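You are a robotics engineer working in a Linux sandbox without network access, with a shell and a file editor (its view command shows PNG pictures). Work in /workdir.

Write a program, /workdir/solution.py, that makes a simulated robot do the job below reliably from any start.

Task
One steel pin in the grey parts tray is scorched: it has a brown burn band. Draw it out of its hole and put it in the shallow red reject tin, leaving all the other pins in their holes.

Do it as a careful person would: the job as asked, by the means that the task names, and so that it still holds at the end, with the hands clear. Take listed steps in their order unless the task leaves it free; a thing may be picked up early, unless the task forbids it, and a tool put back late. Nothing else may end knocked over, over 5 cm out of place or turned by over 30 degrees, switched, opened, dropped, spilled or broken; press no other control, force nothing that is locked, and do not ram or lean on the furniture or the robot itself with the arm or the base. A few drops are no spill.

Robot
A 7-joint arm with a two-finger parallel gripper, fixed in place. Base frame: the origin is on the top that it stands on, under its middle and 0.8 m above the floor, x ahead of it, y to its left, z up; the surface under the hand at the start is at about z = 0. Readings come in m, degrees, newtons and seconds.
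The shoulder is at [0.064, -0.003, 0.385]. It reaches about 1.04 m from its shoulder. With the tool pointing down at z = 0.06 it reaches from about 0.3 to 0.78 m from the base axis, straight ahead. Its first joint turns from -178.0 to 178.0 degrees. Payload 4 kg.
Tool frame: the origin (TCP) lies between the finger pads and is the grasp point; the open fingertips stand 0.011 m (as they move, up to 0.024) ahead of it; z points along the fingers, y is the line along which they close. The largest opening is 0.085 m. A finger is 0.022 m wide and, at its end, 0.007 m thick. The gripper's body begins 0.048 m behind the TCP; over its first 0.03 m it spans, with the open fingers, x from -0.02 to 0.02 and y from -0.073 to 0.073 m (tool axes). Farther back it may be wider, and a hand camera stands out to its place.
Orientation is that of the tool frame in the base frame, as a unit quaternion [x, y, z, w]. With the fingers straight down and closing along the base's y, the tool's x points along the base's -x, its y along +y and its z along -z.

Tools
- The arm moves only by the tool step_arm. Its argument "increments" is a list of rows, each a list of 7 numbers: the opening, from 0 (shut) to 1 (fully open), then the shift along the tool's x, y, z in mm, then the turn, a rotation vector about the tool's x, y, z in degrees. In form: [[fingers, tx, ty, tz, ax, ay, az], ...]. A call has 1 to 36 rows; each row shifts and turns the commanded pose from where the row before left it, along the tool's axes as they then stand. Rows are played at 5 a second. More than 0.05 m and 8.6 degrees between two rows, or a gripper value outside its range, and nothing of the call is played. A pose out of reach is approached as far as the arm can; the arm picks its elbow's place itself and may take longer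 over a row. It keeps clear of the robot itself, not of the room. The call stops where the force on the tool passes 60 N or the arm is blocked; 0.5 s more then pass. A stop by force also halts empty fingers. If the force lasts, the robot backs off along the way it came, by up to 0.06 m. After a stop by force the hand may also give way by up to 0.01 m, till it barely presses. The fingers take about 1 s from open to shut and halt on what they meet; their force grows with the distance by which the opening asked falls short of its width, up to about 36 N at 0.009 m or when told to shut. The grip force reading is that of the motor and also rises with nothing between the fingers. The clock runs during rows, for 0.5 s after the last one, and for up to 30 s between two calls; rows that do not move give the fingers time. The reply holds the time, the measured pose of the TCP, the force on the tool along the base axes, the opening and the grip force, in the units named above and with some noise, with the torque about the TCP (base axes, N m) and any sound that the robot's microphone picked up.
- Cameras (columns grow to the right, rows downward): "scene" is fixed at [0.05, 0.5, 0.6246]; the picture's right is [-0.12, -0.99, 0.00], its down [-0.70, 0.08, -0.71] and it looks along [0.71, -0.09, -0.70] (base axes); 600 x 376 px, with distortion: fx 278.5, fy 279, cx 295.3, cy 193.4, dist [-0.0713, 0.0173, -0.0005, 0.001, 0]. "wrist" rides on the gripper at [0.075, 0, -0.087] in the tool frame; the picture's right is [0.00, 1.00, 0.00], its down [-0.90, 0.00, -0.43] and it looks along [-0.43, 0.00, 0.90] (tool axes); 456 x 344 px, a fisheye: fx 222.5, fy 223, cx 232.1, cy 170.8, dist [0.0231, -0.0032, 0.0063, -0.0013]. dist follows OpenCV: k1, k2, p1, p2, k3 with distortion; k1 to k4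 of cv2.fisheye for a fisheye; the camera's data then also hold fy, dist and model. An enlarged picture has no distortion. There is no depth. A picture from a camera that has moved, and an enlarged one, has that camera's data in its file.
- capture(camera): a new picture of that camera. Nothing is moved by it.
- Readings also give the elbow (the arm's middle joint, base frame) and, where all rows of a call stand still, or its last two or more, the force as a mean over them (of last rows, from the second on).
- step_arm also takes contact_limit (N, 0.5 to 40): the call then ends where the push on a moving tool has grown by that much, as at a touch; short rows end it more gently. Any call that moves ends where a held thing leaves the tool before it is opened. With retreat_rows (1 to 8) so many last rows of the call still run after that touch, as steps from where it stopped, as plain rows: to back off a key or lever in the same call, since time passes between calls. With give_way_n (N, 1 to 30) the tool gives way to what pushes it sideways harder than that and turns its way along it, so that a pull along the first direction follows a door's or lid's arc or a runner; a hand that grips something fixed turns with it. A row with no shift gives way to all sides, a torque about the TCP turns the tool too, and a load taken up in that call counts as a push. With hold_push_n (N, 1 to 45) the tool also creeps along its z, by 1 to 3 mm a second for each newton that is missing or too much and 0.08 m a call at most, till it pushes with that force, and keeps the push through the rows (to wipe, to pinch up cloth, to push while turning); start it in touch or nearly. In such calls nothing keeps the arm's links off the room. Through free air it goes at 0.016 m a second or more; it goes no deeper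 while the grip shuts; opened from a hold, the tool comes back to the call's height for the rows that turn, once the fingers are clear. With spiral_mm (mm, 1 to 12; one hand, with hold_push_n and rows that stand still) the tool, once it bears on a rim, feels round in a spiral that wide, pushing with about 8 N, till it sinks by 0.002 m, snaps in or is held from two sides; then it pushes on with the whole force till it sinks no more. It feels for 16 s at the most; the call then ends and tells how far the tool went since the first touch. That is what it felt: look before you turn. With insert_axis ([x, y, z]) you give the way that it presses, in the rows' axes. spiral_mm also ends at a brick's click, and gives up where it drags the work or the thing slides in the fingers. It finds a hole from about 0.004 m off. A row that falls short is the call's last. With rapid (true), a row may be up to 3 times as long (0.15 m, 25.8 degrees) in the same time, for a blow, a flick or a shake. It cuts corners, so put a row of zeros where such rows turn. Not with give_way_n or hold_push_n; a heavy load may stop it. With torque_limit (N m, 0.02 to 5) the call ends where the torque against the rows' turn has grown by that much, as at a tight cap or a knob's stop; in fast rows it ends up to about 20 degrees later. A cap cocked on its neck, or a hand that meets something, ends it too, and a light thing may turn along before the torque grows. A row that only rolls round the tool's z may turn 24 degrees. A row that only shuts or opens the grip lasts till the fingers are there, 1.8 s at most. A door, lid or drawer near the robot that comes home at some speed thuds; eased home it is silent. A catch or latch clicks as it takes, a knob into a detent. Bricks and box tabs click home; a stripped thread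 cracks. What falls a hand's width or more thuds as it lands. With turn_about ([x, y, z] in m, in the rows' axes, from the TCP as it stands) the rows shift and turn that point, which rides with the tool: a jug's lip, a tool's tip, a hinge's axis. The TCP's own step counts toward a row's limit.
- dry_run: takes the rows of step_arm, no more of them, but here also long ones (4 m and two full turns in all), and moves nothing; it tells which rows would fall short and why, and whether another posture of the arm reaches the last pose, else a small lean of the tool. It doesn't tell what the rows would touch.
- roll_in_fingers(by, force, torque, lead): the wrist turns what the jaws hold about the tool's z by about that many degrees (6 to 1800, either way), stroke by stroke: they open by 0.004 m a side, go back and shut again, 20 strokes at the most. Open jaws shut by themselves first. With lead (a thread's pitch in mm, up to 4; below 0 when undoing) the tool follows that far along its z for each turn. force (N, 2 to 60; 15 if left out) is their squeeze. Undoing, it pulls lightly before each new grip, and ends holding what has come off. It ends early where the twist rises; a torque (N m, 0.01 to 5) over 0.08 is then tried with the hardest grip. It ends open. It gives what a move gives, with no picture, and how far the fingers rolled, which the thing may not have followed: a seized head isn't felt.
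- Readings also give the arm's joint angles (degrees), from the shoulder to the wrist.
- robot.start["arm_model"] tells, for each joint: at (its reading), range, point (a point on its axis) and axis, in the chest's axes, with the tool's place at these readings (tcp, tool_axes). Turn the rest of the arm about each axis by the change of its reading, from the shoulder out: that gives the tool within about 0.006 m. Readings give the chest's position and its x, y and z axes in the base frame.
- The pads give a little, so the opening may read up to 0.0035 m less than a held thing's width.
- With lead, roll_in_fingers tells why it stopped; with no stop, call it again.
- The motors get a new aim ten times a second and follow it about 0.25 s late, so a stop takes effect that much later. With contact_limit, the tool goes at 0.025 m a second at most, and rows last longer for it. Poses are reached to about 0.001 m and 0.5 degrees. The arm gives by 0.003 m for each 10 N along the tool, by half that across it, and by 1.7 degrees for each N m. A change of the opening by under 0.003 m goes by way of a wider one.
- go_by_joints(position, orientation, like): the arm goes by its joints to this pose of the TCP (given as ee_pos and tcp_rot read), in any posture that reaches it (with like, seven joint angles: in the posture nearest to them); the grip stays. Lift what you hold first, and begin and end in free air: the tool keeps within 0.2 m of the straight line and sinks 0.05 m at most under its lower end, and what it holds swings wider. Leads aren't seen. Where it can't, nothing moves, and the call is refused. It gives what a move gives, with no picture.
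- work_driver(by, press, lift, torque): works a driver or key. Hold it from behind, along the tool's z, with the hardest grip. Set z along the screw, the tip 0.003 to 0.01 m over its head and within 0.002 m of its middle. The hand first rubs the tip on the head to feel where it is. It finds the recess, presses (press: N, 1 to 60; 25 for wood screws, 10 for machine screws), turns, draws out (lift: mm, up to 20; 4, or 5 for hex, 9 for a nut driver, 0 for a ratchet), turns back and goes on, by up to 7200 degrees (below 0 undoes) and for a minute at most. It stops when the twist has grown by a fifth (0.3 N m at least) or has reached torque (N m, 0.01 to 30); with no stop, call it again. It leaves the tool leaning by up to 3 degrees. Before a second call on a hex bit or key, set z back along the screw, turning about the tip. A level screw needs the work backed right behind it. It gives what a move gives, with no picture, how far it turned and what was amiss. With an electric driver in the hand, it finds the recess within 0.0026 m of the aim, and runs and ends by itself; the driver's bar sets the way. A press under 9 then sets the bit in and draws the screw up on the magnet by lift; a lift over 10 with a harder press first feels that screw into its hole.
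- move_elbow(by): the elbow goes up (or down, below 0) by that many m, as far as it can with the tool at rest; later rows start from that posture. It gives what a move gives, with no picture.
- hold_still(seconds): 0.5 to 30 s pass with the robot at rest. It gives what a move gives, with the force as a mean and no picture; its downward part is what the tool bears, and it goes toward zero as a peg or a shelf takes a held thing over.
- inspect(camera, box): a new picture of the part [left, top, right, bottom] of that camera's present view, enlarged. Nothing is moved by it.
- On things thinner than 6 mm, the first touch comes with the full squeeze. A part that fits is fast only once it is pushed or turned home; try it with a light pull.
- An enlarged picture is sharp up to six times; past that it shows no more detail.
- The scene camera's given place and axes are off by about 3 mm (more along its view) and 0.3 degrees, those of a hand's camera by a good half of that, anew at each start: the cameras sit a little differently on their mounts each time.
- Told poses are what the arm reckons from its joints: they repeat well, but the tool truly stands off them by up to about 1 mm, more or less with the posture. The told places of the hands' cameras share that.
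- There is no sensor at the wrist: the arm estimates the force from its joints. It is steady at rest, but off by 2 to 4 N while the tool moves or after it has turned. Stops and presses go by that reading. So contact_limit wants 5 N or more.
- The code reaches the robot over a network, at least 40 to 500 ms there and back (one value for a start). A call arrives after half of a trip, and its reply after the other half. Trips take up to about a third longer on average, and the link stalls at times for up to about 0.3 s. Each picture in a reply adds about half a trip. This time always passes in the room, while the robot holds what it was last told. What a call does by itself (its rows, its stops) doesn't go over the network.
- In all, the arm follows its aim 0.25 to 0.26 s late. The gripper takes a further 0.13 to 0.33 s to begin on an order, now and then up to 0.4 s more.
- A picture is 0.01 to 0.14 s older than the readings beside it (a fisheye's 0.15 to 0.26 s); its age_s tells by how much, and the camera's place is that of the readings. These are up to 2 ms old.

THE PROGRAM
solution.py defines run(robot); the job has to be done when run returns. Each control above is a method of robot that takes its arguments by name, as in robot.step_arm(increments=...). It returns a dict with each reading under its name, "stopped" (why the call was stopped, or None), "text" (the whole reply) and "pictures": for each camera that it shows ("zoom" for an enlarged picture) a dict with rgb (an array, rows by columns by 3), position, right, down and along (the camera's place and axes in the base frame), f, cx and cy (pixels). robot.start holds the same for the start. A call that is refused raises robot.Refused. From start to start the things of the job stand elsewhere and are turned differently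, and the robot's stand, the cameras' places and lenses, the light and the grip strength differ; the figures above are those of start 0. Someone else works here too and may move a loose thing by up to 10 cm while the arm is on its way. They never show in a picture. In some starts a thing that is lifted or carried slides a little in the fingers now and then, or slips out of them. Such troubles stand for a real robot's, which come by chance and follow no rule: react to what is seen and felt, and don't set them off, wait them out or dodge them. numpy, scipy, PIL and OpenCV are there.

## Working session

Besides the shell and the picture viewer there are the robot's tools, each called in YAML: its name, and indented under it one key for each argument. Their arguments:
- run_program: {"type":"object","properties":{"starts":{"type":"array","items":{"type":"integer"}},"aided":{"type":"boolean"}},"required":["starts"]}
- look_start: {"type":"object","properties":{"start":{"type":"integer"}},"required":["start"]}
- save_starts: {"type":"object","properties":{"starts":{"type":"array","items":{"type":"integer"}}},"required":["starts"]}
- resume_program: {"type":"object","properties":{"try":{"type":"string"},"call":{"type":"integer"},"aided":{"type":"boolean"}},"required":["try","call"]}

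Start 0 reads:
clock: 0.0
ee_pos: [0.2655, 0.3716, 0.2703]
tcp_rot: [-0.001, 1.0, 0.0, 0.0]
ft_force: [0.0, 0.0, 0.0]
wrist_torque: [0.0, 0.0, 0.0]
opening: 0.0853
gripper_force: 0.0
joint angles: [54.5, 24.8, -8.9, 102.3, 4.6, 53.4, 114.7]
elbow: [0.1662, 0.1399, 0.7669]
chest position: [0.0001, 0.0, 0.3848]
chest axes: [[1.0, 0.0, 0.0], [0.0, 1.0, 0.0], [0.0, 0.0, 1.0]]
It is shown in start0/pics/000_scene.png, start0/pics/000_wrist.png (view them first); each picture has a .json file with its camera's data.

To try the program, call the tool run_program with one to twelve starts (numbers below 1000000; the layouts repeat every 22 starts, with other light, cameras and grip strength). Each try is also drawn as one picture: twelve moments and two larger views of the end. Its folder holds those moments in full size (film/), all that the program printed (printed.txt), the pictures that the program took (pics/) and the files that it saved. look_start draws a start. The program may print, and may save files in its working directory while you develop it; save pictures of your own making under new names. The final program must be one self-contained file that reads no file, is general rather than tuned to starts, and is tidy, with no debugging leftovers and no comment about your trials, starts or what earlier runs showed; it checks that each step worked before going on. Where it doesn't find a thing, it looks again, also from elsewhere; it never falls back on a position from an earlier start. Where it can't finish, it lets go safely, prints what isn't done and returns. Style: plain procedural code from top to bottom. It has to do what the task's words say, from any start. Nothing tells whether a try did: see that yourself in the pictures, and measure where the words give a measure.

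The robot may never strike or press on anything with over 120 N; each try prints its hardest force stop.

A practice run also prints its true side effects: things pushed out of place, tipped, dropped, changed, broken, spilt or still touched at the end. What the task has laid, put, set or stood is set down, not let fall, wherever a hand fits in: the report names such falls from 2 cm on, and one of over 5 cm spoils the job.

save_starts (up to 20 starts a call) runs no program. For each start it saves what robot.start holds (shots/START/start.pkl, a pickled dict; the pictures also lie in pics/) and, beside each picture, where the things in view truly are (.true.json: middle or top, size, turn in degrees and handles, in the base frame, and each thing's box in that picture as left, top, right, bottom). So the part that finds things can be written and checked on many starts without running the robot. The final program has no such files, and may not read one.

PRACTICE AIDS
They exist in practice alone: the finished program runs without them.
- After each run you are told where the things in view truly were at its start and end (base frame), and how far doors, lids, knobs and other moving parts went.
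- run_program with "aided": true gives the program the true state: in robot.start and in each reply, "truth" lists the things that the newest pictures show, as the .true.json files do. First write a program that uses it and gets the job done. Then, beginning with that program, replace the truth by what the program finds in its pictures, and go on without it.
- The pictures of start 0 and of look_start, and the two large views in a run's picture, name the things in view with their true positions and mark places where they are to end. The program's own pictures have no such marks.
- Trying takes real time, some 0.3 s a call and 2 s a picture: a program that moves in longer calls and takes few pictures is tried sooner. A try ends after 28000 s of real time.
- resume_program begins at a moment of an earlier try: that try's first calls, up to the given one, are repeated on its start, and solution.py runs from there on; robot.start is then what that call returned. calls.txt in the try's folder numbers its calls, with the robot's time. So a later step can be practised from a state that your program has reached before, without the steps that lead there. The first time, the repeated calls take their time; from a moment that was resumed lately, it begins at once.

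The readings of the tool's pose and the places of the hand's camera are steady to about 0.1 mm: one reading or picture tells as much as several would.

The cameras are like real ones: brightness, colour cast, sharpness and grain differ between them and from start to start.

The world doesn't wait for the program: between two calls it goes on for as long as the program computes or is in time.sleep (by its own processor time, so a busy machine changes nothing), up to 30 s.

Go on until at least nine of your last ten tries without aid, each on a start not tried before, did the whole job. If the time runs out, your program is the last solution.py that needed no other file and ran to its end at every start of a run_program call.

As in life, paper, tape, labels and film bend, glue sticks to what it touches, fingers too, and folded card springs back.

```bash
cd /workdir; ls -laR . | head -50; cat start0/pics/*.json
```

```text
.:
total 16
drwxr-xr-x  4 agent agent 4096 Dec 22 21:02 .
drwxr-xr-x 22 root  root  4096 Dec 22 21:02 ..
drwxr-xr-x  2 agent agent 4096 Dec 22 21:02 pics
drwxr-xr-x  3 agent agent 4096 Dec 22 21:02 start0

./pics:
total 8
drwxr-xr-x 2 agent agent 4096 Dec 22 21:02 .
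drwxr-xr-x 4 agent agent 4096 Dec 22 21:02 ..

./start0:
total 12
drwxr-xr-x 3 agent agent 4096 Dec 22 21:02 .
drwxr-xr-x 4 agent agent 4096 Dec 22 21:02 ..
drwxr-xr-x 2 agent agent 4096 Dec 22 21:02 pics

./start0/pics:
total 592
drwxr-xr-x 2 agent agent   4096 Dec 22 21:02 .
drwxr-xr-x 3 agent agent   4096 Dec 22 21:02 ..
-rw-r--r-- 1 agent agent    271 Jan  1  1970 000_scene.json
-rw-r--r-- 1 agent agent 331256 Jan  1  1970 000_scene.png
-rw-r--r-- 1 agent agent    268 Jan  1  1970 000_wrist.json
-rw-r--r-- 1 agent agent 254489 Jan  1  1970 000_wrist.png
{"position": [0.05, 0.5, 0.6246], "right": [-0.1205, -0.9927, 0.0], "down": [-0.6959, 0.0844, -0.7131], "along": [0.7079, -0.0859, -0.701], "f": 278.5, "cx": 295.3, "cy": 193.4, "fy": 279.0, "dist": [-0.0713, 0.0173, -0.0005, 0.001, 0], "model": "radial", "age_s": 0.086}{"position": [0.1905, 0.3707, 0.358], "right": [-0.0031, 1.0, -0.0], "down": [0.9031, 0.0029, 0.4295], "along": [0.4295, 0.0013, -0.9031], "f": 222.5, "cx": 232.1, "cy": 170.8, "fy": 223.0, "dist": [0.0231, -0.0032, 0.0063, -0.0013], "model": "fisheye", "age_s": 0.25}
```

View /workdir/start0/pics/000_scene.png

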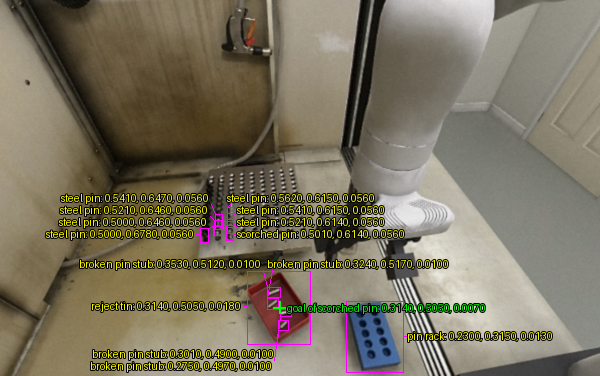

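View /workdir/start0/pics/000_wrist.png

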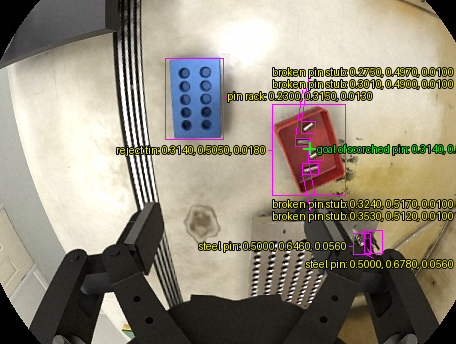

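save_starts:
  starts: [0,1,2,3,4,5,6,7,8,9,10,11]

```text
shots/0: start.pkl, pics/000_scene.true.json, pics/000_wrist.true.json
shots/1: start.pkl, pics/000_scene.true.json, pics/000_wrist.true.json
shots/2: start.pkl, pics/000_scene.true.json, pics/000_wrist.true.json
shots/3: start.pkl, pics/000_scene.true.json, pics/000_wrist.true.json
shots/4: start.pkl, pics/000_scene.true.json, pics/000_wrist.true.json
shots/5: start.pkl, pics/000_scene.true.json, pics/000_wrist.true.json
shots/6: start.pkl, pics/000_scene.true.json, pics/000_wrist.true.json
shots/7: start.pkl, pics/000_scene.true.json, pics/000_wrist.true.json
shots/8: start.pkl, pics/000_scene.true.json, pics/000_wrist.true.json
shots/9: start.pkl, pics/000_scene.true.json, pics/000_wrist.true.json
shots/10: start.pkl, pics/000_scene.true.json, pics/000_wrist.true.json
shots/11: start.pkl, pics/000_scene.true.json, pics/000_wrist.true.json
```

```bash
cd /workdir; ls -R shots | head -30; cat shots/0/pics/*.true.json; nproc; python -c "import cv2,scipy,numpy;print(cv2.__version__,scipy.__version__,numpy.__version__)"
```

```text
shots:
0
1
10
11
2
3
4
5
6
7
8
9

shots/0:
pics
start.pkl

shots/0/pics:
000_scene.json
000_scene.png
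000_scene.true.json
000_wrist.json
000_wrist.png
000_wrist.true.json

shots/1:
pics
start.pkl

{"time_s": 0.0, "things": [{"name": "scorched pin", "centre": [0.501, 0.614, 0.056], "size": [0.012, 0.012, 0.065], "yaw": 57.0, "tilt": 0, "foot_top_z": [0.023, 0.088], "box": [226, 225, 233, 240]}, {"name": "reject tin", "centre": [0.314, 0.505, 0.018], "size": [0.13, 0.09, 0.035], "yaw": 26.0, "tilt": 0, "foot_top_z": [0.0, 0.035], "box": [247, 271, 310, 344]}, {"name": "pin rack", "centre": [0.23, 0.315, 0.013], "size": [0.125, 0.075, 0.025], "yaw": 0.0, "tilt": 0, "foot_top_z": [0.0, 0.025], "box": [346, 301, 403, 372]}, {"name": "broken pin stub", "centre": [0.301, 0.49, 0.01], "size": [0.012, 0.012, 0.024], "yaw": 6.0, "tilt": 90, "foot_top_z": [0.003, 0.017], "box": [280, 309, 291, 316]}, {"name": "broken pin stub", "centre": [0.275, 0.497, 0.01], "size": [0.012, 0.012, 0.021], "yaw": 40.0, "tilt": 90, "foot_top_z": [0.003, 0.017], "box": [278, 320, 288, 330]}, {"name": "broken pin stub", "centre": [0.324, 0.517, 0.01], "size": [0.012, 0.012, 0.027], "yaw": 32.0, "tilt": 90, "foot_top_z": [0.003, 0.017], "box": [267, 298, 278, 309]}, {"name": "broken pin stub", "centre": [0.353, 0.512, 0.01], "size": [0.012, 0.012, 0.03], "yaw": 17.0, "tilt": 90, "foot_top_z": [0.003, 0.017], "box": [267, 287, 280, 297]}, {"name": "steel pin", "centre": [0.521, 0.614, 0.056], "size": [0.012, 0.012, 0.065], "yaw": 94.0, "tilt": 0, "foot_top_z": [0.023, 0.088], "box": [227, 219, 233, 233]}, {"name": "steel pin", "centre": [0.5, 0.646, 0.056], "size": [0.012, 0.012, 0.065], "yaw": 47.0, "tilt": 0, "foot_top_z": [0.023, 0.088], "box": [213, 226, 221, 241]}, {"name": "steel pin", "centre": [0.541, 0.615, 0.056], "size": [0.012, 0.012, 0.065], "yaw": 131.0, "tilt": 0, "foot_top_z": [0.023, 0.088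], "box": [227, 213, 233, 227]}, {"name": "steel pin", "centre": [0.521, 0.646, 0.056], "size": [0.012, 0.012, 0.065], "yaw": 84.0, "tilt": 0, "foot_top_z": [0.023, 0.088], "box": [214, 220, 221, 235]}, {"name": "steel pin", "centre": [0.562, 0.615, 0.056], "size": [0.012, 0.012, 0.065], "yaw": 168.0, "tilt": 0, "foot_top_z": [0.023, 0.088], "box": [227, 207, 233, 221]}, {"name": "steel pin", "centre": [0.5, 0.678, 0.056], "size": [0.012, 0.012, 0.065], "yaw": 37.0, "tilt": 0, "foot_top_z": [0.023, 0.088], "box": [200, 228, 208, 242]}, {"name": "steel pin", "centre": [0.541, 0.647, 0.056], "size": [0.012, 0.012, 0.065], "yaw": 121.0, "tilt": 0, "foot_top_z": [0.023, 0.088], "box": [215, 214, 222, 229]}]}{"time_s": 0.0, "things": [{"name": "scorched pin", "centre": [0.501, 0.614, 0.056], "size": [0.012, 0.012, 0.065], "yaw": 57.0, "tilt": 0, "foot_top_z": [0.023, 0.088]}, {"name": "reject tin", "centre": [0.314, 0.505, 0.018], "size": [0.13, 0.09, 0.035], "yaw": 26.0, "tilt": 0, "foot_top_z": [0.0, 0.035], "box": [272, 104, 345, 195]}, {"name": "pin rack", "centre": [0.23, 0.315, 0.013], "size": [0.125, 0.075, 0.025], "yaw": 0.0, "tilt": 0, "foot_top_z": [0.0, 0.025], "box": [165, 58, 223, 139]}, {"name": "broken pin stub", "centre": [0.301, 0.49, 0.01], "size": [0.012, 0.012, 0.024], "yaw": 6.0, "tilt": 90, "foot_top_z": [0.003, 0.017], "box": [295, 138, 310, 146]}, {"name": "broken pin stub", "centre": [0.275, 0.497, 0.01], "size": [0.012, 0.012, 0.021], "yaw": 40.0, "tilt": 90, "foot_top_z": [0.003, 0.017], "box": [301, 121, 315, 133]}, {"name": "broken pin stub", "centre": [0.324, 0.517, 0.01], "size": [0.012, 0.012, 0.027], "yaw": 32.0, "tilt": 90, "foot_top_z": [0.003, 0.017], "box": [308, 148, 323, 160]}, {"name": "broken pin stub", "centre": [0.353, 0.512, 0.01],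 "size": [0.012, 0.012, 0.03], "yaw": 17.0, "tilt": 90, "foot_top_z": [0.003, 0.017], "box": [302, 163, 318, 174]}, {"name": "steel pin", "centre": [0.521, 0.614, 0.056], "size": [0.012, 0.012, 0.065], "yaw": 94.0, "tilt": 0, "foot_top_z": [0.023, 0.088]}, {"name": "steel pin", "centre": [0.5, 0.646, 0.056], "size": [0.012, 0.012, 0.065], "yaw": 47.0, "tilt": 0, "foot_top_z": [0.023, 0.088], "box": [353, 233, 370, 254]}, {"name": "steel pin", "centre": [0.541, 0.615, 0.056], "size": [0.012, 0.012, 0.065], "yaw": 131.0, "tilt": 0, "foot_top_z": [0.023, 0.088]}, {"name": "steel pin", "centre": [0.521, 0.646, 0.056], "size": [0.012, 0.012, 0.065], "yaw": 84.0, "tilt": 0, "foot_top_z": [0.023, 0.088]}, {"name": "steel pin", "centre": [0.562, 0.615, 0.056], "size": [0.012, 0.012, 0.065], "yaw": 168.0, "tilt": 0, "foot_top_z": [0.023, 0.088]}, {"name": "steel pin", "centre": [0.5, 0.678, 0.056], "size": [0.012, 0.012, 0.065], "yaw": 37.0, "tilt": 0, "foot_top_z": [0.023, 0.088], "box": [364, 230, 382, 253]}, {"name": "steel pin", "centre": [0.541, 0.647, 0.056], "size": [0.012, 0.012, 0.065], "yaw": 121.0, "tilt": 0, "foot_top_z": [0.023, 0.088]}]}2
4.12.0 1.16.1 2.3.5
```

save_starts:
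  starts: [12,13,14,15,16,17,18,19,20,21]

```text
shots/12: start.pkl, pics/000_scene.true.json, pics/000_wrist.true.json
shots/13: start.pkl, pics/000_scene.true.json, pics/000_wrist.true.json
shots/14: start.pkl, pics/000_scene.true.json, pics/000_wrist.true.json
shots/15: start.pkl, pics/000_scene.true.json, pics/000_wrist.true.json
shots/16: start.pkl, pics/000_scene.true.json, pics/000_wrist.true.json
shots/17: start.pkl, pics/000_scene.true.json, pics/000_wrist.true.json
shots/18: start.pkl, pics/000_scene.true.json, pics/000_wrist.true.json
shots/19: start.pkl, pics/000_scene.true.json, pics/000_wrist.true.json
shots/20: start.pkl, pics/000_scene.true.json, pics/000_wrist.true.json
shots/21: start.pkl, pics/000_scene.true.json, pics/000_wrist.true.json
```

```bash
cd /workdir; cat > info.py <<'E'
import pickle,json,numpy as np,glob
from PIL import Image
for s in range(22):
    try: d=pickle.load(open(f'shots/{s}/start.pkl','rb'))
    except: continue
    if s==0:
        for k,v in d.items():
            if k!='pictures': print(k,v)
        for k,v in d['pictures'].items(): print(k,{a:b for a,b in v.items() if a!='rgb'})
    t=json.load(open(f'shots/{s}/pics/000_scene.true.json'))['things']
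    print('==',s,d['ee_pos'],d['tcp_rot'],d['pictures']['scene']['position'],d['pictures']['scene']['along'])
    for x in t:
        if x['name'] not in('broken pin stub','steel pin'): print('   ',x['name'],x['centre'],x['size'],x['yaw'],x['foot_top_z'],x.get('box'))
    print('    pins',[x['centre'][:2] for x in t if x['name']=='steel pin'], 'stubs',sum(x['name']=='broken pin stub' for x in t))
E
python info.py
```

```text
stopped None
text clock: 0.0
ee_pos: [0.2655, 0.3716, 0.2703]
tcp_rot: [-0.001, 1.0, 0.0, 0.0]
ft_force: [0.0, 0.0, 0.0]
wrist_torque: [0.0, 0.0, 0.0]
opening: 0.0853
gripper_force: 0.0
joint angles: [54.5, 24.8, -8.9, 102.3, 4.6, 53.4, 114.7]
elbow: [0.1662, 0.1399, 0.7669]
chest position: [0.0001, 0.0, 0.3848]
chest axes: [[1.0, 0.0, 0.0], [0.0, 1.0, 0.0], [0.0, 0.0, 1.0]]
clock 0.0
ee_pos [0.2655, 0.3716, 0.2703]
tcp_rot [-0.001, 1.0, 0.0, 0.0]
ft_force [0.0, 0.0, 0.0]
wrist_torque [0.0, 0.0, 0.0]
opening 0.0853
gripper_force 0.0
joint angles [54.5, 24.8, -8.9, 102.3, 4.6, 53.4, 114.7]
elbow [0.1662, 0.1399, 0.7669]
chest position [0.0001, 0.0, 0.3848]
chest axes [[1.0, 0.0, 0.0], [0.0, 1.0, 0.0], [0.0, 0.0, 1.0]]
arm_model {'at': [54.49, 24.78, -8.86, 102.26, 4.63, 53.36, 114.75], 'range': [[-175.0, 175.0], [-126.0, 126.0], [-175.0, 175.0], [2.0, 145.0], [-175.0, 175.0], [-117.0, 117.0], [-175.0, 175.0]], 'point': [[0.06, 0.0, -0.1283], [0.0644, -0.0031, 0.0], [0.1208, 0.065, 0.191], [0.1663, 0.1397, 0.3825], [0.2305, 0.2945, 0.2584], [0.2659, 0.3717, 0.1951], [0.2657, 0.3717, 0.0276]], 'axis': [[0.0, 0.0, 1.0], [-0.814, 0.5808, 0.0], [-0.2434, -0.3412, -0.9079], [-0.8855, 0.4601, 0.0645], [-0.335, -0.7286, 0.5974], [-0.9086, 0.4177, -0.0001], [0.0002, 0.0007, 1.0]], 'slides': [False, False, False, False, False, False, False], 'tcp': [0.2656, 0.3716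, -0.1144], 'tool_axes': [[-1.0, -0.001, 0.0002], [-0.001, 1.0, -0.0007], [-0.0002, -0.0007, -1.0]]}
scene {'position': array([0.05  , 0.5   , 0.6246]), 'right': array([-0.1205, -0.9927,  0.    ]), 'down': array([-0.6959,  0.0844, -0.7131]), 'along': array([ 0.7079, -0.0859, -0.701 ]), 'f': 278.5, 'cx': 295.3, 'cy': 193.4, 'fy': 279.0, 'dist': array([-0.0713,  0.0173, -0.0005,  0.001 ,  0.    ]), 'model': 'radial', 'age_s': 0.086}
wrist {'position': array([0.1905, 0.3707, 0.358 ]), 'right': array([-0.0031,  1.    , -0.    ]), 'down': array([0.9031, 0.0029, 0.4295]), 'along': array([ 0.4295,  0.0013, -0.9031]), 'f': 222.5, 'cx': 232.1, 'cy': 170.8, 'fy': 223.0, 'dist': array([ 0.0231, -0.0032,  0.0063, -0.0013]), 'model': 'fisheye', 'age_s': 0.25}
== 0 [0.2655, 0.3716, 0.2703] [-0.001, 1.0, 0.0, 0.0] [0.05   0.5    0.6246] [ 0.7079 -0.0859 -0.701 ]
    scorched pin [0.501, 0.614, 0.056] [0.012, 0.012, 0.065] 57.0 [0.023, 0.088] [226, 225, 233, 240]
    reject tin [0.314, 0.505, 0.018] [0.13, 0.09, 0.035] 26.0 [0.0, 0.035] [247, 271, 310, 344]
    pin rack [0.23, 0.315, 0.013] [0.125, 0.075, 0.025] 0.0 [0.0, 0.025] [346, 301, 403, 372]
    pins [[0.521, 0.614], [0.5, 0.646], [0.541, 0.615], [0.521, 0.646], [0.562, 0.615], [0.5, 0.678], [0.541, 0.647]] stubs 4
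== 1 [0.2658, -0.352, 0.3448] [0.0, 1.0, 0.0, 0.0] [ 0.4    -0.65    0.6246] [-0.2399  0.4961 -0.8345]
    scorched pin [0.614, -0.551, 0.056] [0.012, 0.012, 0.065] -33.0 [0.023, 0.088] [420, 368, 437, 377]
    reject tin [0.607, -0.304, 0.018] [0.13, 0.09, 0.035] -67.0 [0.0, 0.035] [415, 229, 472, 290]
    pin rack [0.315, -0.28, 0.013] [0.125, 0.075, 0.025] -90.0 [0.0, 0.025] [304, 179, 350, 232]
    pins [] stubs 0
== 2 [0.1084, 0.4336, 0.3141] [0.001, 1.0, 0.0, -0.001] [0.4    0.65   0.6246] [-0.4009 -0.1581 -0.9024]
    scorched pin [0.501, 0.614, 0.056] [0.012, 0.012, 0.065] 57.0 [0.023, 0.088] [254, 359, 263, 369]
    reject tin [0.314, 0.515, 0.018] [0.13, 0.09, 0.035] 98.0 [0.0, 0.035] [221, 232, 287, 284]
    pin rack [0.23, 0.315, 0.013] [0.125, 0.075, 0.025] 0.0 [0.0, 0.025] [174, 173, 225, 227]
    pins [] stubs 4
== 3 [0.5629, -0.233, 0.2736] [0.0, 1.0, -0.001, 0.0] [ 0.4    -0.65    0.7846] [ 0.6843  0.1493 -0.7138]
    scorched pin [0.614, -0.551, 0.056] [0.012, 0.012, 0.065] -33.0 [0.023, 0.088] [275, 312, 280, 321]
    reject tin [0.58, -0.296, 0.018] [0.13, 0.09, 0.035] 88.0 [0.0, 0.035] [165, 290, 220, 335]
    pin rack [0.315, -0.28, 0.013] [0.125, 0.075, 0.025] -90.0 [0.0, 0.025] None
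    pins [[0.646, -0.55], [0.678, -0.55], [0.614, -0.571], [0.646, -0.571], [0.678, -0.57], [0.615, -0.592], [0.646, -0.591], [0.678, -0.59], [0.615, -0.612]] stubs 4
== 4 [-0.0216, 0.4594, 0.3189] [0.0, 1.0, 0.0, 0.0] [0.4    0.65   0.7846] [-0.1895 -0.2647 -0.9455]
    scorched pin [0.451, 0.614, 0.056] [0.012, 0.012, 0.065] 57.0 [0.023, 0.088] [266, 292, 273, 297]
    reject tin [0.185, 0.595, 0.018] [0.13, 0.09, 0.035] -17.0 [0.0, 0.035] [322, 203, 380, 251]
    pin rack [0.18, 0.315, 0.013] [0.125, 0.075, 0.025] 0.0 [0.0, 0.025] [265, 128, 316, 172]
    pins [] stubs 4
== 5 [0.2117, -0.4424, 0.3118] [0.0, 1.0, -0.001, 0.0] [ 0.4    -0.65    0.6245] [ 0.204   0.4759 -0.8555]
    scorched pin [0.614, -0.551, 0.056] [0.012, 0.012, 0.065] -33.0 [0.023, 0.088] [364, 254, 372, 264]
    reject tin [0.477, -0.208, 0.018] [0.13, 0.09, 0.035] 66.0 [0.0, 0.035] [240, 151, 276, 195]
    pin rack [0.315, -0.28, 0.013] [0.125, 0.075, 0.025] -90.0 [0.0, 0.025] [189, 189, 230, 243]
    pins [] stubs 1
== 6 [0.2214, 0.422, 0.3517] [0.0, 1.0, 0.0, 0.0] [0.05   0.65   0.6245] [ 0.6994 -0.0042 -0.7147]
    scorched pin [0.501, 0.614, 0.056] [0.012, 0.012, 0.065] 57.0 [0.023, 0.088] [304, 212, 309, 225]
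    reject tin [0.189, 0.601, 0.018] [0.13, 0.09, 0.035] -10.0 [0.0, 0.035] [293, 306, 340, 380]
    pin rack [0.23, 0.315, 0.013] [0.125, 0.075, 0.025] 0.0 [0.0, 0.025] [409, 289, 468, 350]
    pins [] stubs 4
== 7 [0.2126, 0.3975, 0.2754] [0.0, 1.0, 0.0, -0.001] [0.05   0.65   0.6246] [ 0.1641 -0.4622 -0.8715]
    scorched pin [0.451, 0.614, 0.056] [0.012, 0.012, 0.065] 57.0 [0.023, 0.088] [88, 257, 107, 270]
    reject tin [0.13, 0.584, 0.018] [0.13, 0.09, 0.035] -115.0 [0.0, 0.035] [221, 271, 306, 358]
    pin rack [0.18, 0.315, 0.013] [0.125, 0.075, 0.025] 0.0 [0.0, 0.025] [257, 162, 322, 211]
    pins [[0.471, 0.614], [0.45, 0.646], [0.491, 0.615], [0.471, 0.646], [0.45, 0.678], [0.512, 0.615], [0.491, 0.647], [0.47, 0.678], [0.532, 0.615]] stubs 4
== 8 [0.3822, 0.2283, 0.3111] [0.0, 1.0, 0.0, 0.0] [0.05   0.5    0.6246] [ 0.5387  0.0066 -0.8425]
    scorched pin [0.451, 0.614, 0.056] [0.012, 0.012, 0.065] 57.0 [0.023, 0.088] [246, 170, 253, 185]
    reject tin [0.146, 0.693, 0.018] [0.13, 0.09, 0.035] 147.0 [0.0, 0.035] [153, 276, 236, 362]
    pin rack [0.18, 0.315, 0.013] [0.125, 0.075, 0.025] 0.0 [0.0, 0.025] [365, 271, 416, 339]
    pins [] stubs 0
== 9 [0.0233, 0.4591, 0.2926] [0.0, 1.0, 0.0, 0.0] [0.22   0.65   0.6245] [-0.0429 -0.4277 -0.9029]
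    scorched pin [0.451, 0.614, 0.056] [0.012, 0.012, 0.065] 57.0 [0.023, 0.088] [178, 296, 191, 304]
    reject tin [0.146, 0.662, 0.018] [0.13, 0.09, 0.035] 72.0 [0.0, 0.035] [301, 276, 351, 347]
    pin rack [0.18, 0.315, 0.013] [0.125, 0.075, 0.025] 0.0 [0.0, 0.025] [272, 162, 320, 194]
    pins [] stubs 4
== 10 [0.0706, 0.4623, 0.272] [0.001, 1.0, -0.001, 0.0] [0.05   0.65   0.6245] [ 0.3128 -0.4458 -0.8387]
    scorched pin [0.501, 0.614, 0.056] [0.012, 0.012, 0.065] 57.0 [0.023, 0.088] [145, 212, 159, 225]
    reject tin [0.206, 0.655, 0.018] [0.13, 0.09, 0.035] -152.0 [0.0, 0.035] [196, 287, 269, 343]
    pin rack [0.23, 0.315, 0.013] [0.125, 0.075, 0.025] 0.0 [0.0, 0.025] [286, 177, 340, 223]
    pins [] stubs 4
== 11 [0.2856, 0.361, 0.3641] [-0.001, 1.0, 0.001, 0.001] [ 0.22   -0.5     0.6245] [-0.3396  0.869  -0.3598]
    scorched pin [0.501, 0.614, 0.056] [0.012, 0.012, 0.065] 57.0 [0.023, 0.088] [489, 240, 495, 254]
    reject tin [0.331, 0.565, 0.018] [0.13, 0.09, 0.035] 103.0 [0.0, 0.035] [421, 241, 458, 272]
    pin rack [0.23, 0.315, 0.013] [0.125, 0.075, 0.025] 0.0 [0.0, 0.025] [380, 279, 427, 312]
    pins [] stubs 4
== 12 [0.4045, -0.3625, 0.3412] [0.0, 1.0, 0.0, 0.0] [ 0.22   -0.65    0.6245] [ 0.189   0.6728 -0.7153]
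    scorched pin [0.614, -0.551, 0.056] [0.012, 0.012, 0.065] -33.0 [0.023, 0.088] [490, 329, 508, 345]
    reject tin [0.592, -0.323, 0.018] [0.13, 0.09, 0.035] 29.0 [0.0, 0.035] [383, 219, 449, 283]
    pin rack [0.315, -0.28, 0.013] [0.125, 0.075, 0.025] -90.0 [0.0, 0.025] [268, 235, 318, 298]
    pins [[0.614, -0.571], [0.646, -0.55], [0.615, -0.591], [0.646, -0.571], [0.615, -0.612], [0.678, -0.55], [0.647, -0.591]] stubs 4
== 13 [0.0713, 0.4159, 0.3384] [0.0, 1.0, 0.0, 0.0] [0.4    0.5    0.7846] [-0.3302  0.1498 -0.9319]
    scorched pin [0.451, 0.614, 0.056] [0.012, 0.012, 0.065] 57.0 [0.023, 0.088] [350, 315, 358, 321]
    reject tin [0.13, 0.64, 0.018] [0.13, 0.09, 0.035] -41.0 [0.0, 0.035] [277, 163, 324, 221]
    pin rack [0.18, 0.315, 0.013] [0.125, 0.075, 0.025] 0.0 [0.0, 0.025] [161, 231, 211, 295]
    pins [] stubs 4
== 14 [0.5242, 0.1455, 0.2962] [0.002, 1.0, 0.001, 0.0] [0.22   0.5    0.7846] [ 0.1358 -0.3862 -0.9123]
    scorched pin [0.501, 0.614, 0.056] [0.012, 0.012, 0.065] 57.0 [0.023, 0.088] [144, 341, 158, 348]
    reject tin [0.245, 0.5, 0.018] [0.13, 0.09, 0.035] -142.0 [0.0, 0.035] [250, 305, 319, 366]
    pin rack [0.23, 0.315, 0.013] [0.125, 0.075, 0.025] 0.0 [0.0, 0.025] [287, 236, 347, 284]
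    pins [] stubs 0
== 15 [0.5038, -0.2388, 0.2879] [0.0, 1.0, 0.0, 0.0] [ 0.05   -0.5     0.7846] [ 0.1751  0.5261 -0.8322]
    scorched pin [0.614, -0.551, 0.056] [0.012, 0.012, 0.065] -33.0 [0.023, 0.088] [509, 311, 526, 319]
    reject tin [0.679, -0.313, 0.018] [0.13, 0.09, 0.035] -146.0 [0.0, 0.035] [449, 209, 495, 258]
    pin rack [0.315, -0.28, 0.013] [0.125, 0.075, 0.025] -90.0 [0.0, 0.025] [338, 236, 383, 287]
    pins [[0.646, -0.55], [0.614, -0.571], [0.678, -0.55], [0.646, -0.571], [0.615, -0.592], [0.678, -0.57], [0.646, -0.591]] stubs 4
== 16 [0.2789, 0.3651, 0.3443] [-0.001, 1.0, 0.0, 0.0] [0.05   0.65   0.7845] [-0.1979 -0.2507 -0.9476]
    scorched pin [0.501, 0.614, 0.056] [0.012, 0.012, 0.065] 57.0 [0.023, 0.088] [150, 359, 164, 371]
    reject tin [0.195, 0.692, 0.018] [0.13, 0.09, 0.035] 90.0 [0.0, 0.035] [240, 288, 289, 345]
    pin rack [0.23, 0.315, 0.013] [0.125, 0.075, 0.025] 0.0 [0.0, 0.025] [168, 204, 214, 246]
    pins [] stubs 0
== 17 [0.101, 0.4858, 0.2764] [0.0, 1.0, 0.0, 0.0] [0.4    0.65   0.7846] [-0.2799 -0.2228 -0.9338]
    scorched pin [0.501, 0.614, 0.056] [0.012, 0.012, 0.065] 57.0 [0.023, 0.088] [248, 333, 256, 340]
    reject tin [0.148, 0.605, 0.018] [0.13, 0.09, 0.035] -69.0 [0.0, 0.035] [314, 193, 372, 241]
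    pin rack [0.23, 0.315, 0.013] [0.125, 0.075, 0.025] 0.0 [0.0, 0.025] [211, 150, 264, 202]
    pins [] stubs 4
== 18 [0.2744, 0.3728, 0.348] [0.0, 1.0, 0.0, 0.0] [0.05   0.5    0.7845] [ 0.446   0.4611 -0.7671]
    scorched pin [0.501, 0.614, 0.056] [0.012, 0.012, 0.065] 57.0 [0.023, 0.088] [388, 251, 396, 263]
    reject tin [0.325, 0.617, 0.018] [0.13, 0.09, 0.035] -90.0 [0.0, 0.035] [313, 278, 378, 345]
    pin rack [0.23, 0.315, 0.013] [0.125, 0.075, 0.025] 0.0 [0.0, 0.025] None
    pins [] stubs 4
== 19 [0.5385, 0.076, 0.2967] [-0.001, 1.0, 0.0, 0.0] [ 0.05   -0.65    0.7846] [ 0.5667  0.2362 -0.7893]
    scorched pin [0.614, -0.551, 0.056] [0.012, 0.012, 0.065] -33.0 [0.023, 0.088] [332, 187, 338, 200]
    reject tin [0.614, -0.315, 0.018] [0.13, 0.09, 0.035] -146.0 [0.0, 0.035] [252, 162, 284, 200]Traceback (most recent call last):
  File "/workdir/info.py", line 13, in <module>
    if x['name'] not in('broken pin stub','steel pin'): print('   ',x['name'],x['centre'],x['size'],x['yaw'],x['foot_top_z'],x.get('box'))
                                                                                          ~^^^^^^^^
KeyError: 'size'
```

```bash
cd /workdir; sed -i "s/x\['size'\],x\['yaw'\],x\['foot_top_z'\]/x.get('size'),x.get('yaw'),x.get('foot_top_z')/" info.py; python info.py | tail -22; cat shots/19/pics/000_scene.true.json; cat > mont.py <<'E'
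import numpy as np
from PIL import Image,ImageDraw
for cam,(w,h),nc,n in (('scene',(600,376),3,9),('wrist',(456,344),4,12)):
  for k in range(0,22,n):
    M=Image.new('RGB',(w*nc,h*(n//nc)))
    for i,s in enumerate(range(k,min(22,k+n))):
        im=Image.open(f'shots/{s}/pics/000_{cam}.png').convert('RGB'); ImageDraw.Draw(im).text((5,5),str(s),fill=(255,255,0))
        M.paste(im,((i%nc)*w,(i//nc)*h))
    M.save(f'pics/m_{cam}_{k}.png')
E
python mont.py
```

```text
== 18 [0.2744, 0.3728, 0.348] [0.0, 1.0, 0.0, 0.0] [0.05   0.5    0.7845] [ 0.446   0.4611 -0.7671]
    scorched pin [0.501, 0.614, 0.056] [0.012, 0.012, 0.065] 57.0 [0.023, 0.088] [388, 251, 396, 263]
    reject tin [0.325, 0.617, 0.018] [0.13, 0.09, 0.035] -90.0 [0.0, 0.035] [313, 278, 378, 345]
    pin rack [0.23, 0.315, 0.013] [0.125, 0.075, 0.025] 0.0 [0.0, 0.025] None
    pins [] stubs 4
== 19 [0.5385, 0.076, 0.2967] [-0.001, 1.0, 0.0, 0.0] [ 0.05   -0.65    0.7846] [ 0.5667  0.2362 -0.7893]
    scorched pin [0.614, -0.551, 0.056] [0.012, 0.012, 0.065] -33.0 [0.023, 0.088] [332, 187, 338, 200]
    reject tin [0.614, -0.315, 0.018] [0.13, 0.09, 0.035] -146.0 [0.0, 0.035] [252, 162, 284, 200]
    cell lamp switch [0.128, 0.155, 0.27] None None None [-9, 192, -2, 201]
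    pins [] stubs 0
== 20 [0.2793, -0.4883, 0.2745] [0.0, 1.0, 0.0, 0.0] [ 0.4    -0.65    0.6245] [-0.275   0.009  -0.9614]
    scorched pin [0.614, -0.551, 0.056] [0.012, 0.012, 0.065] -33.0 [0.023, 0.088] [340, 357, 349, 372]
    reject tin [0.529, -0.21, 0.018] [0.13, 0.09, 0.035] 103.0 [0.0, 0.035] [444, 283, 516, 339]
    pin rack [0.315, -0.28, 0.013] [0.125, 0.075, 0.025] -90.0 [0.0, 0.025] [408, 206, 465, 239]
    parts tray [0.552, -0.669, 0.02] [0.422, 0.283, 0.04] -89.0 [0.0, 0.04] [195, 262, 382, 392]
    pins [[0.614, -0.571], [0.615, -0.592], [0.615, -0.612], [0.615, -0.632], [0.646, -0.55], [0.616, -0.652], [0.646, -0.571], [0.646, -0.591], [0.616, -0.673], [0.647, -0.611]] stubs 1
== 21 [0.0151, 0.5064, 0.2956] [0.0, 1.0, 0.0, 0.0] [ 0.3994 -0.6469  0.6243] [-0.2078  0.9746 -0.0838]
    reject tin [0.176, 0.588, 0.018] [0.13, 0.09, 0.035] -133.0 [0.0, 0.035] [288, 278, 317, 296]
    pin rack [0.23, 0.315, 0.013] [0.125, 0.075, 0.025] 0.0 [0.0, 0.025] [288, 309, 320, 328]
    cell lamp switch [-0.205, 0.128, 0.27] None None None [178, 263, 187, 272]
    reset button [-0.205, 0.133, 0.375] None None None [178, 237, 184, 243]
    pins [] stubs 4
{"time_s": 0.0, "things": [{"name": "scorched pin", "centre": [0.614, -0.551, 0.056], "size": [0.012, 0.012, 0.065], "yaw": -33.0, "tilt": 0, "foot_top_z": [0.023, 0.088], "box": [332, 187, 338, 200]}, {"name": "reject tin", "centre": [0.614, -0.315, 0.018], "size": [0.13, 0.09, 0.035], "yaw": -146.0, "tilt": 0, "foot_top_z": [0.0, 0.035], "box": [252, 162, 284, 200]}, {"name": "cell lamp switch", "centre": [0.128, 0.155, 0.27], "handles": [[0.121, 0.155, 0.27]], "moves": "turns", "axis": [1.0, 0.0, 0.0], "pivot": [0.139, 0.155, 0.27], "now": 35.0, "shut_open": [-35.0, 35.0], "box": [-9, 192, -2, 201]}]}
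```

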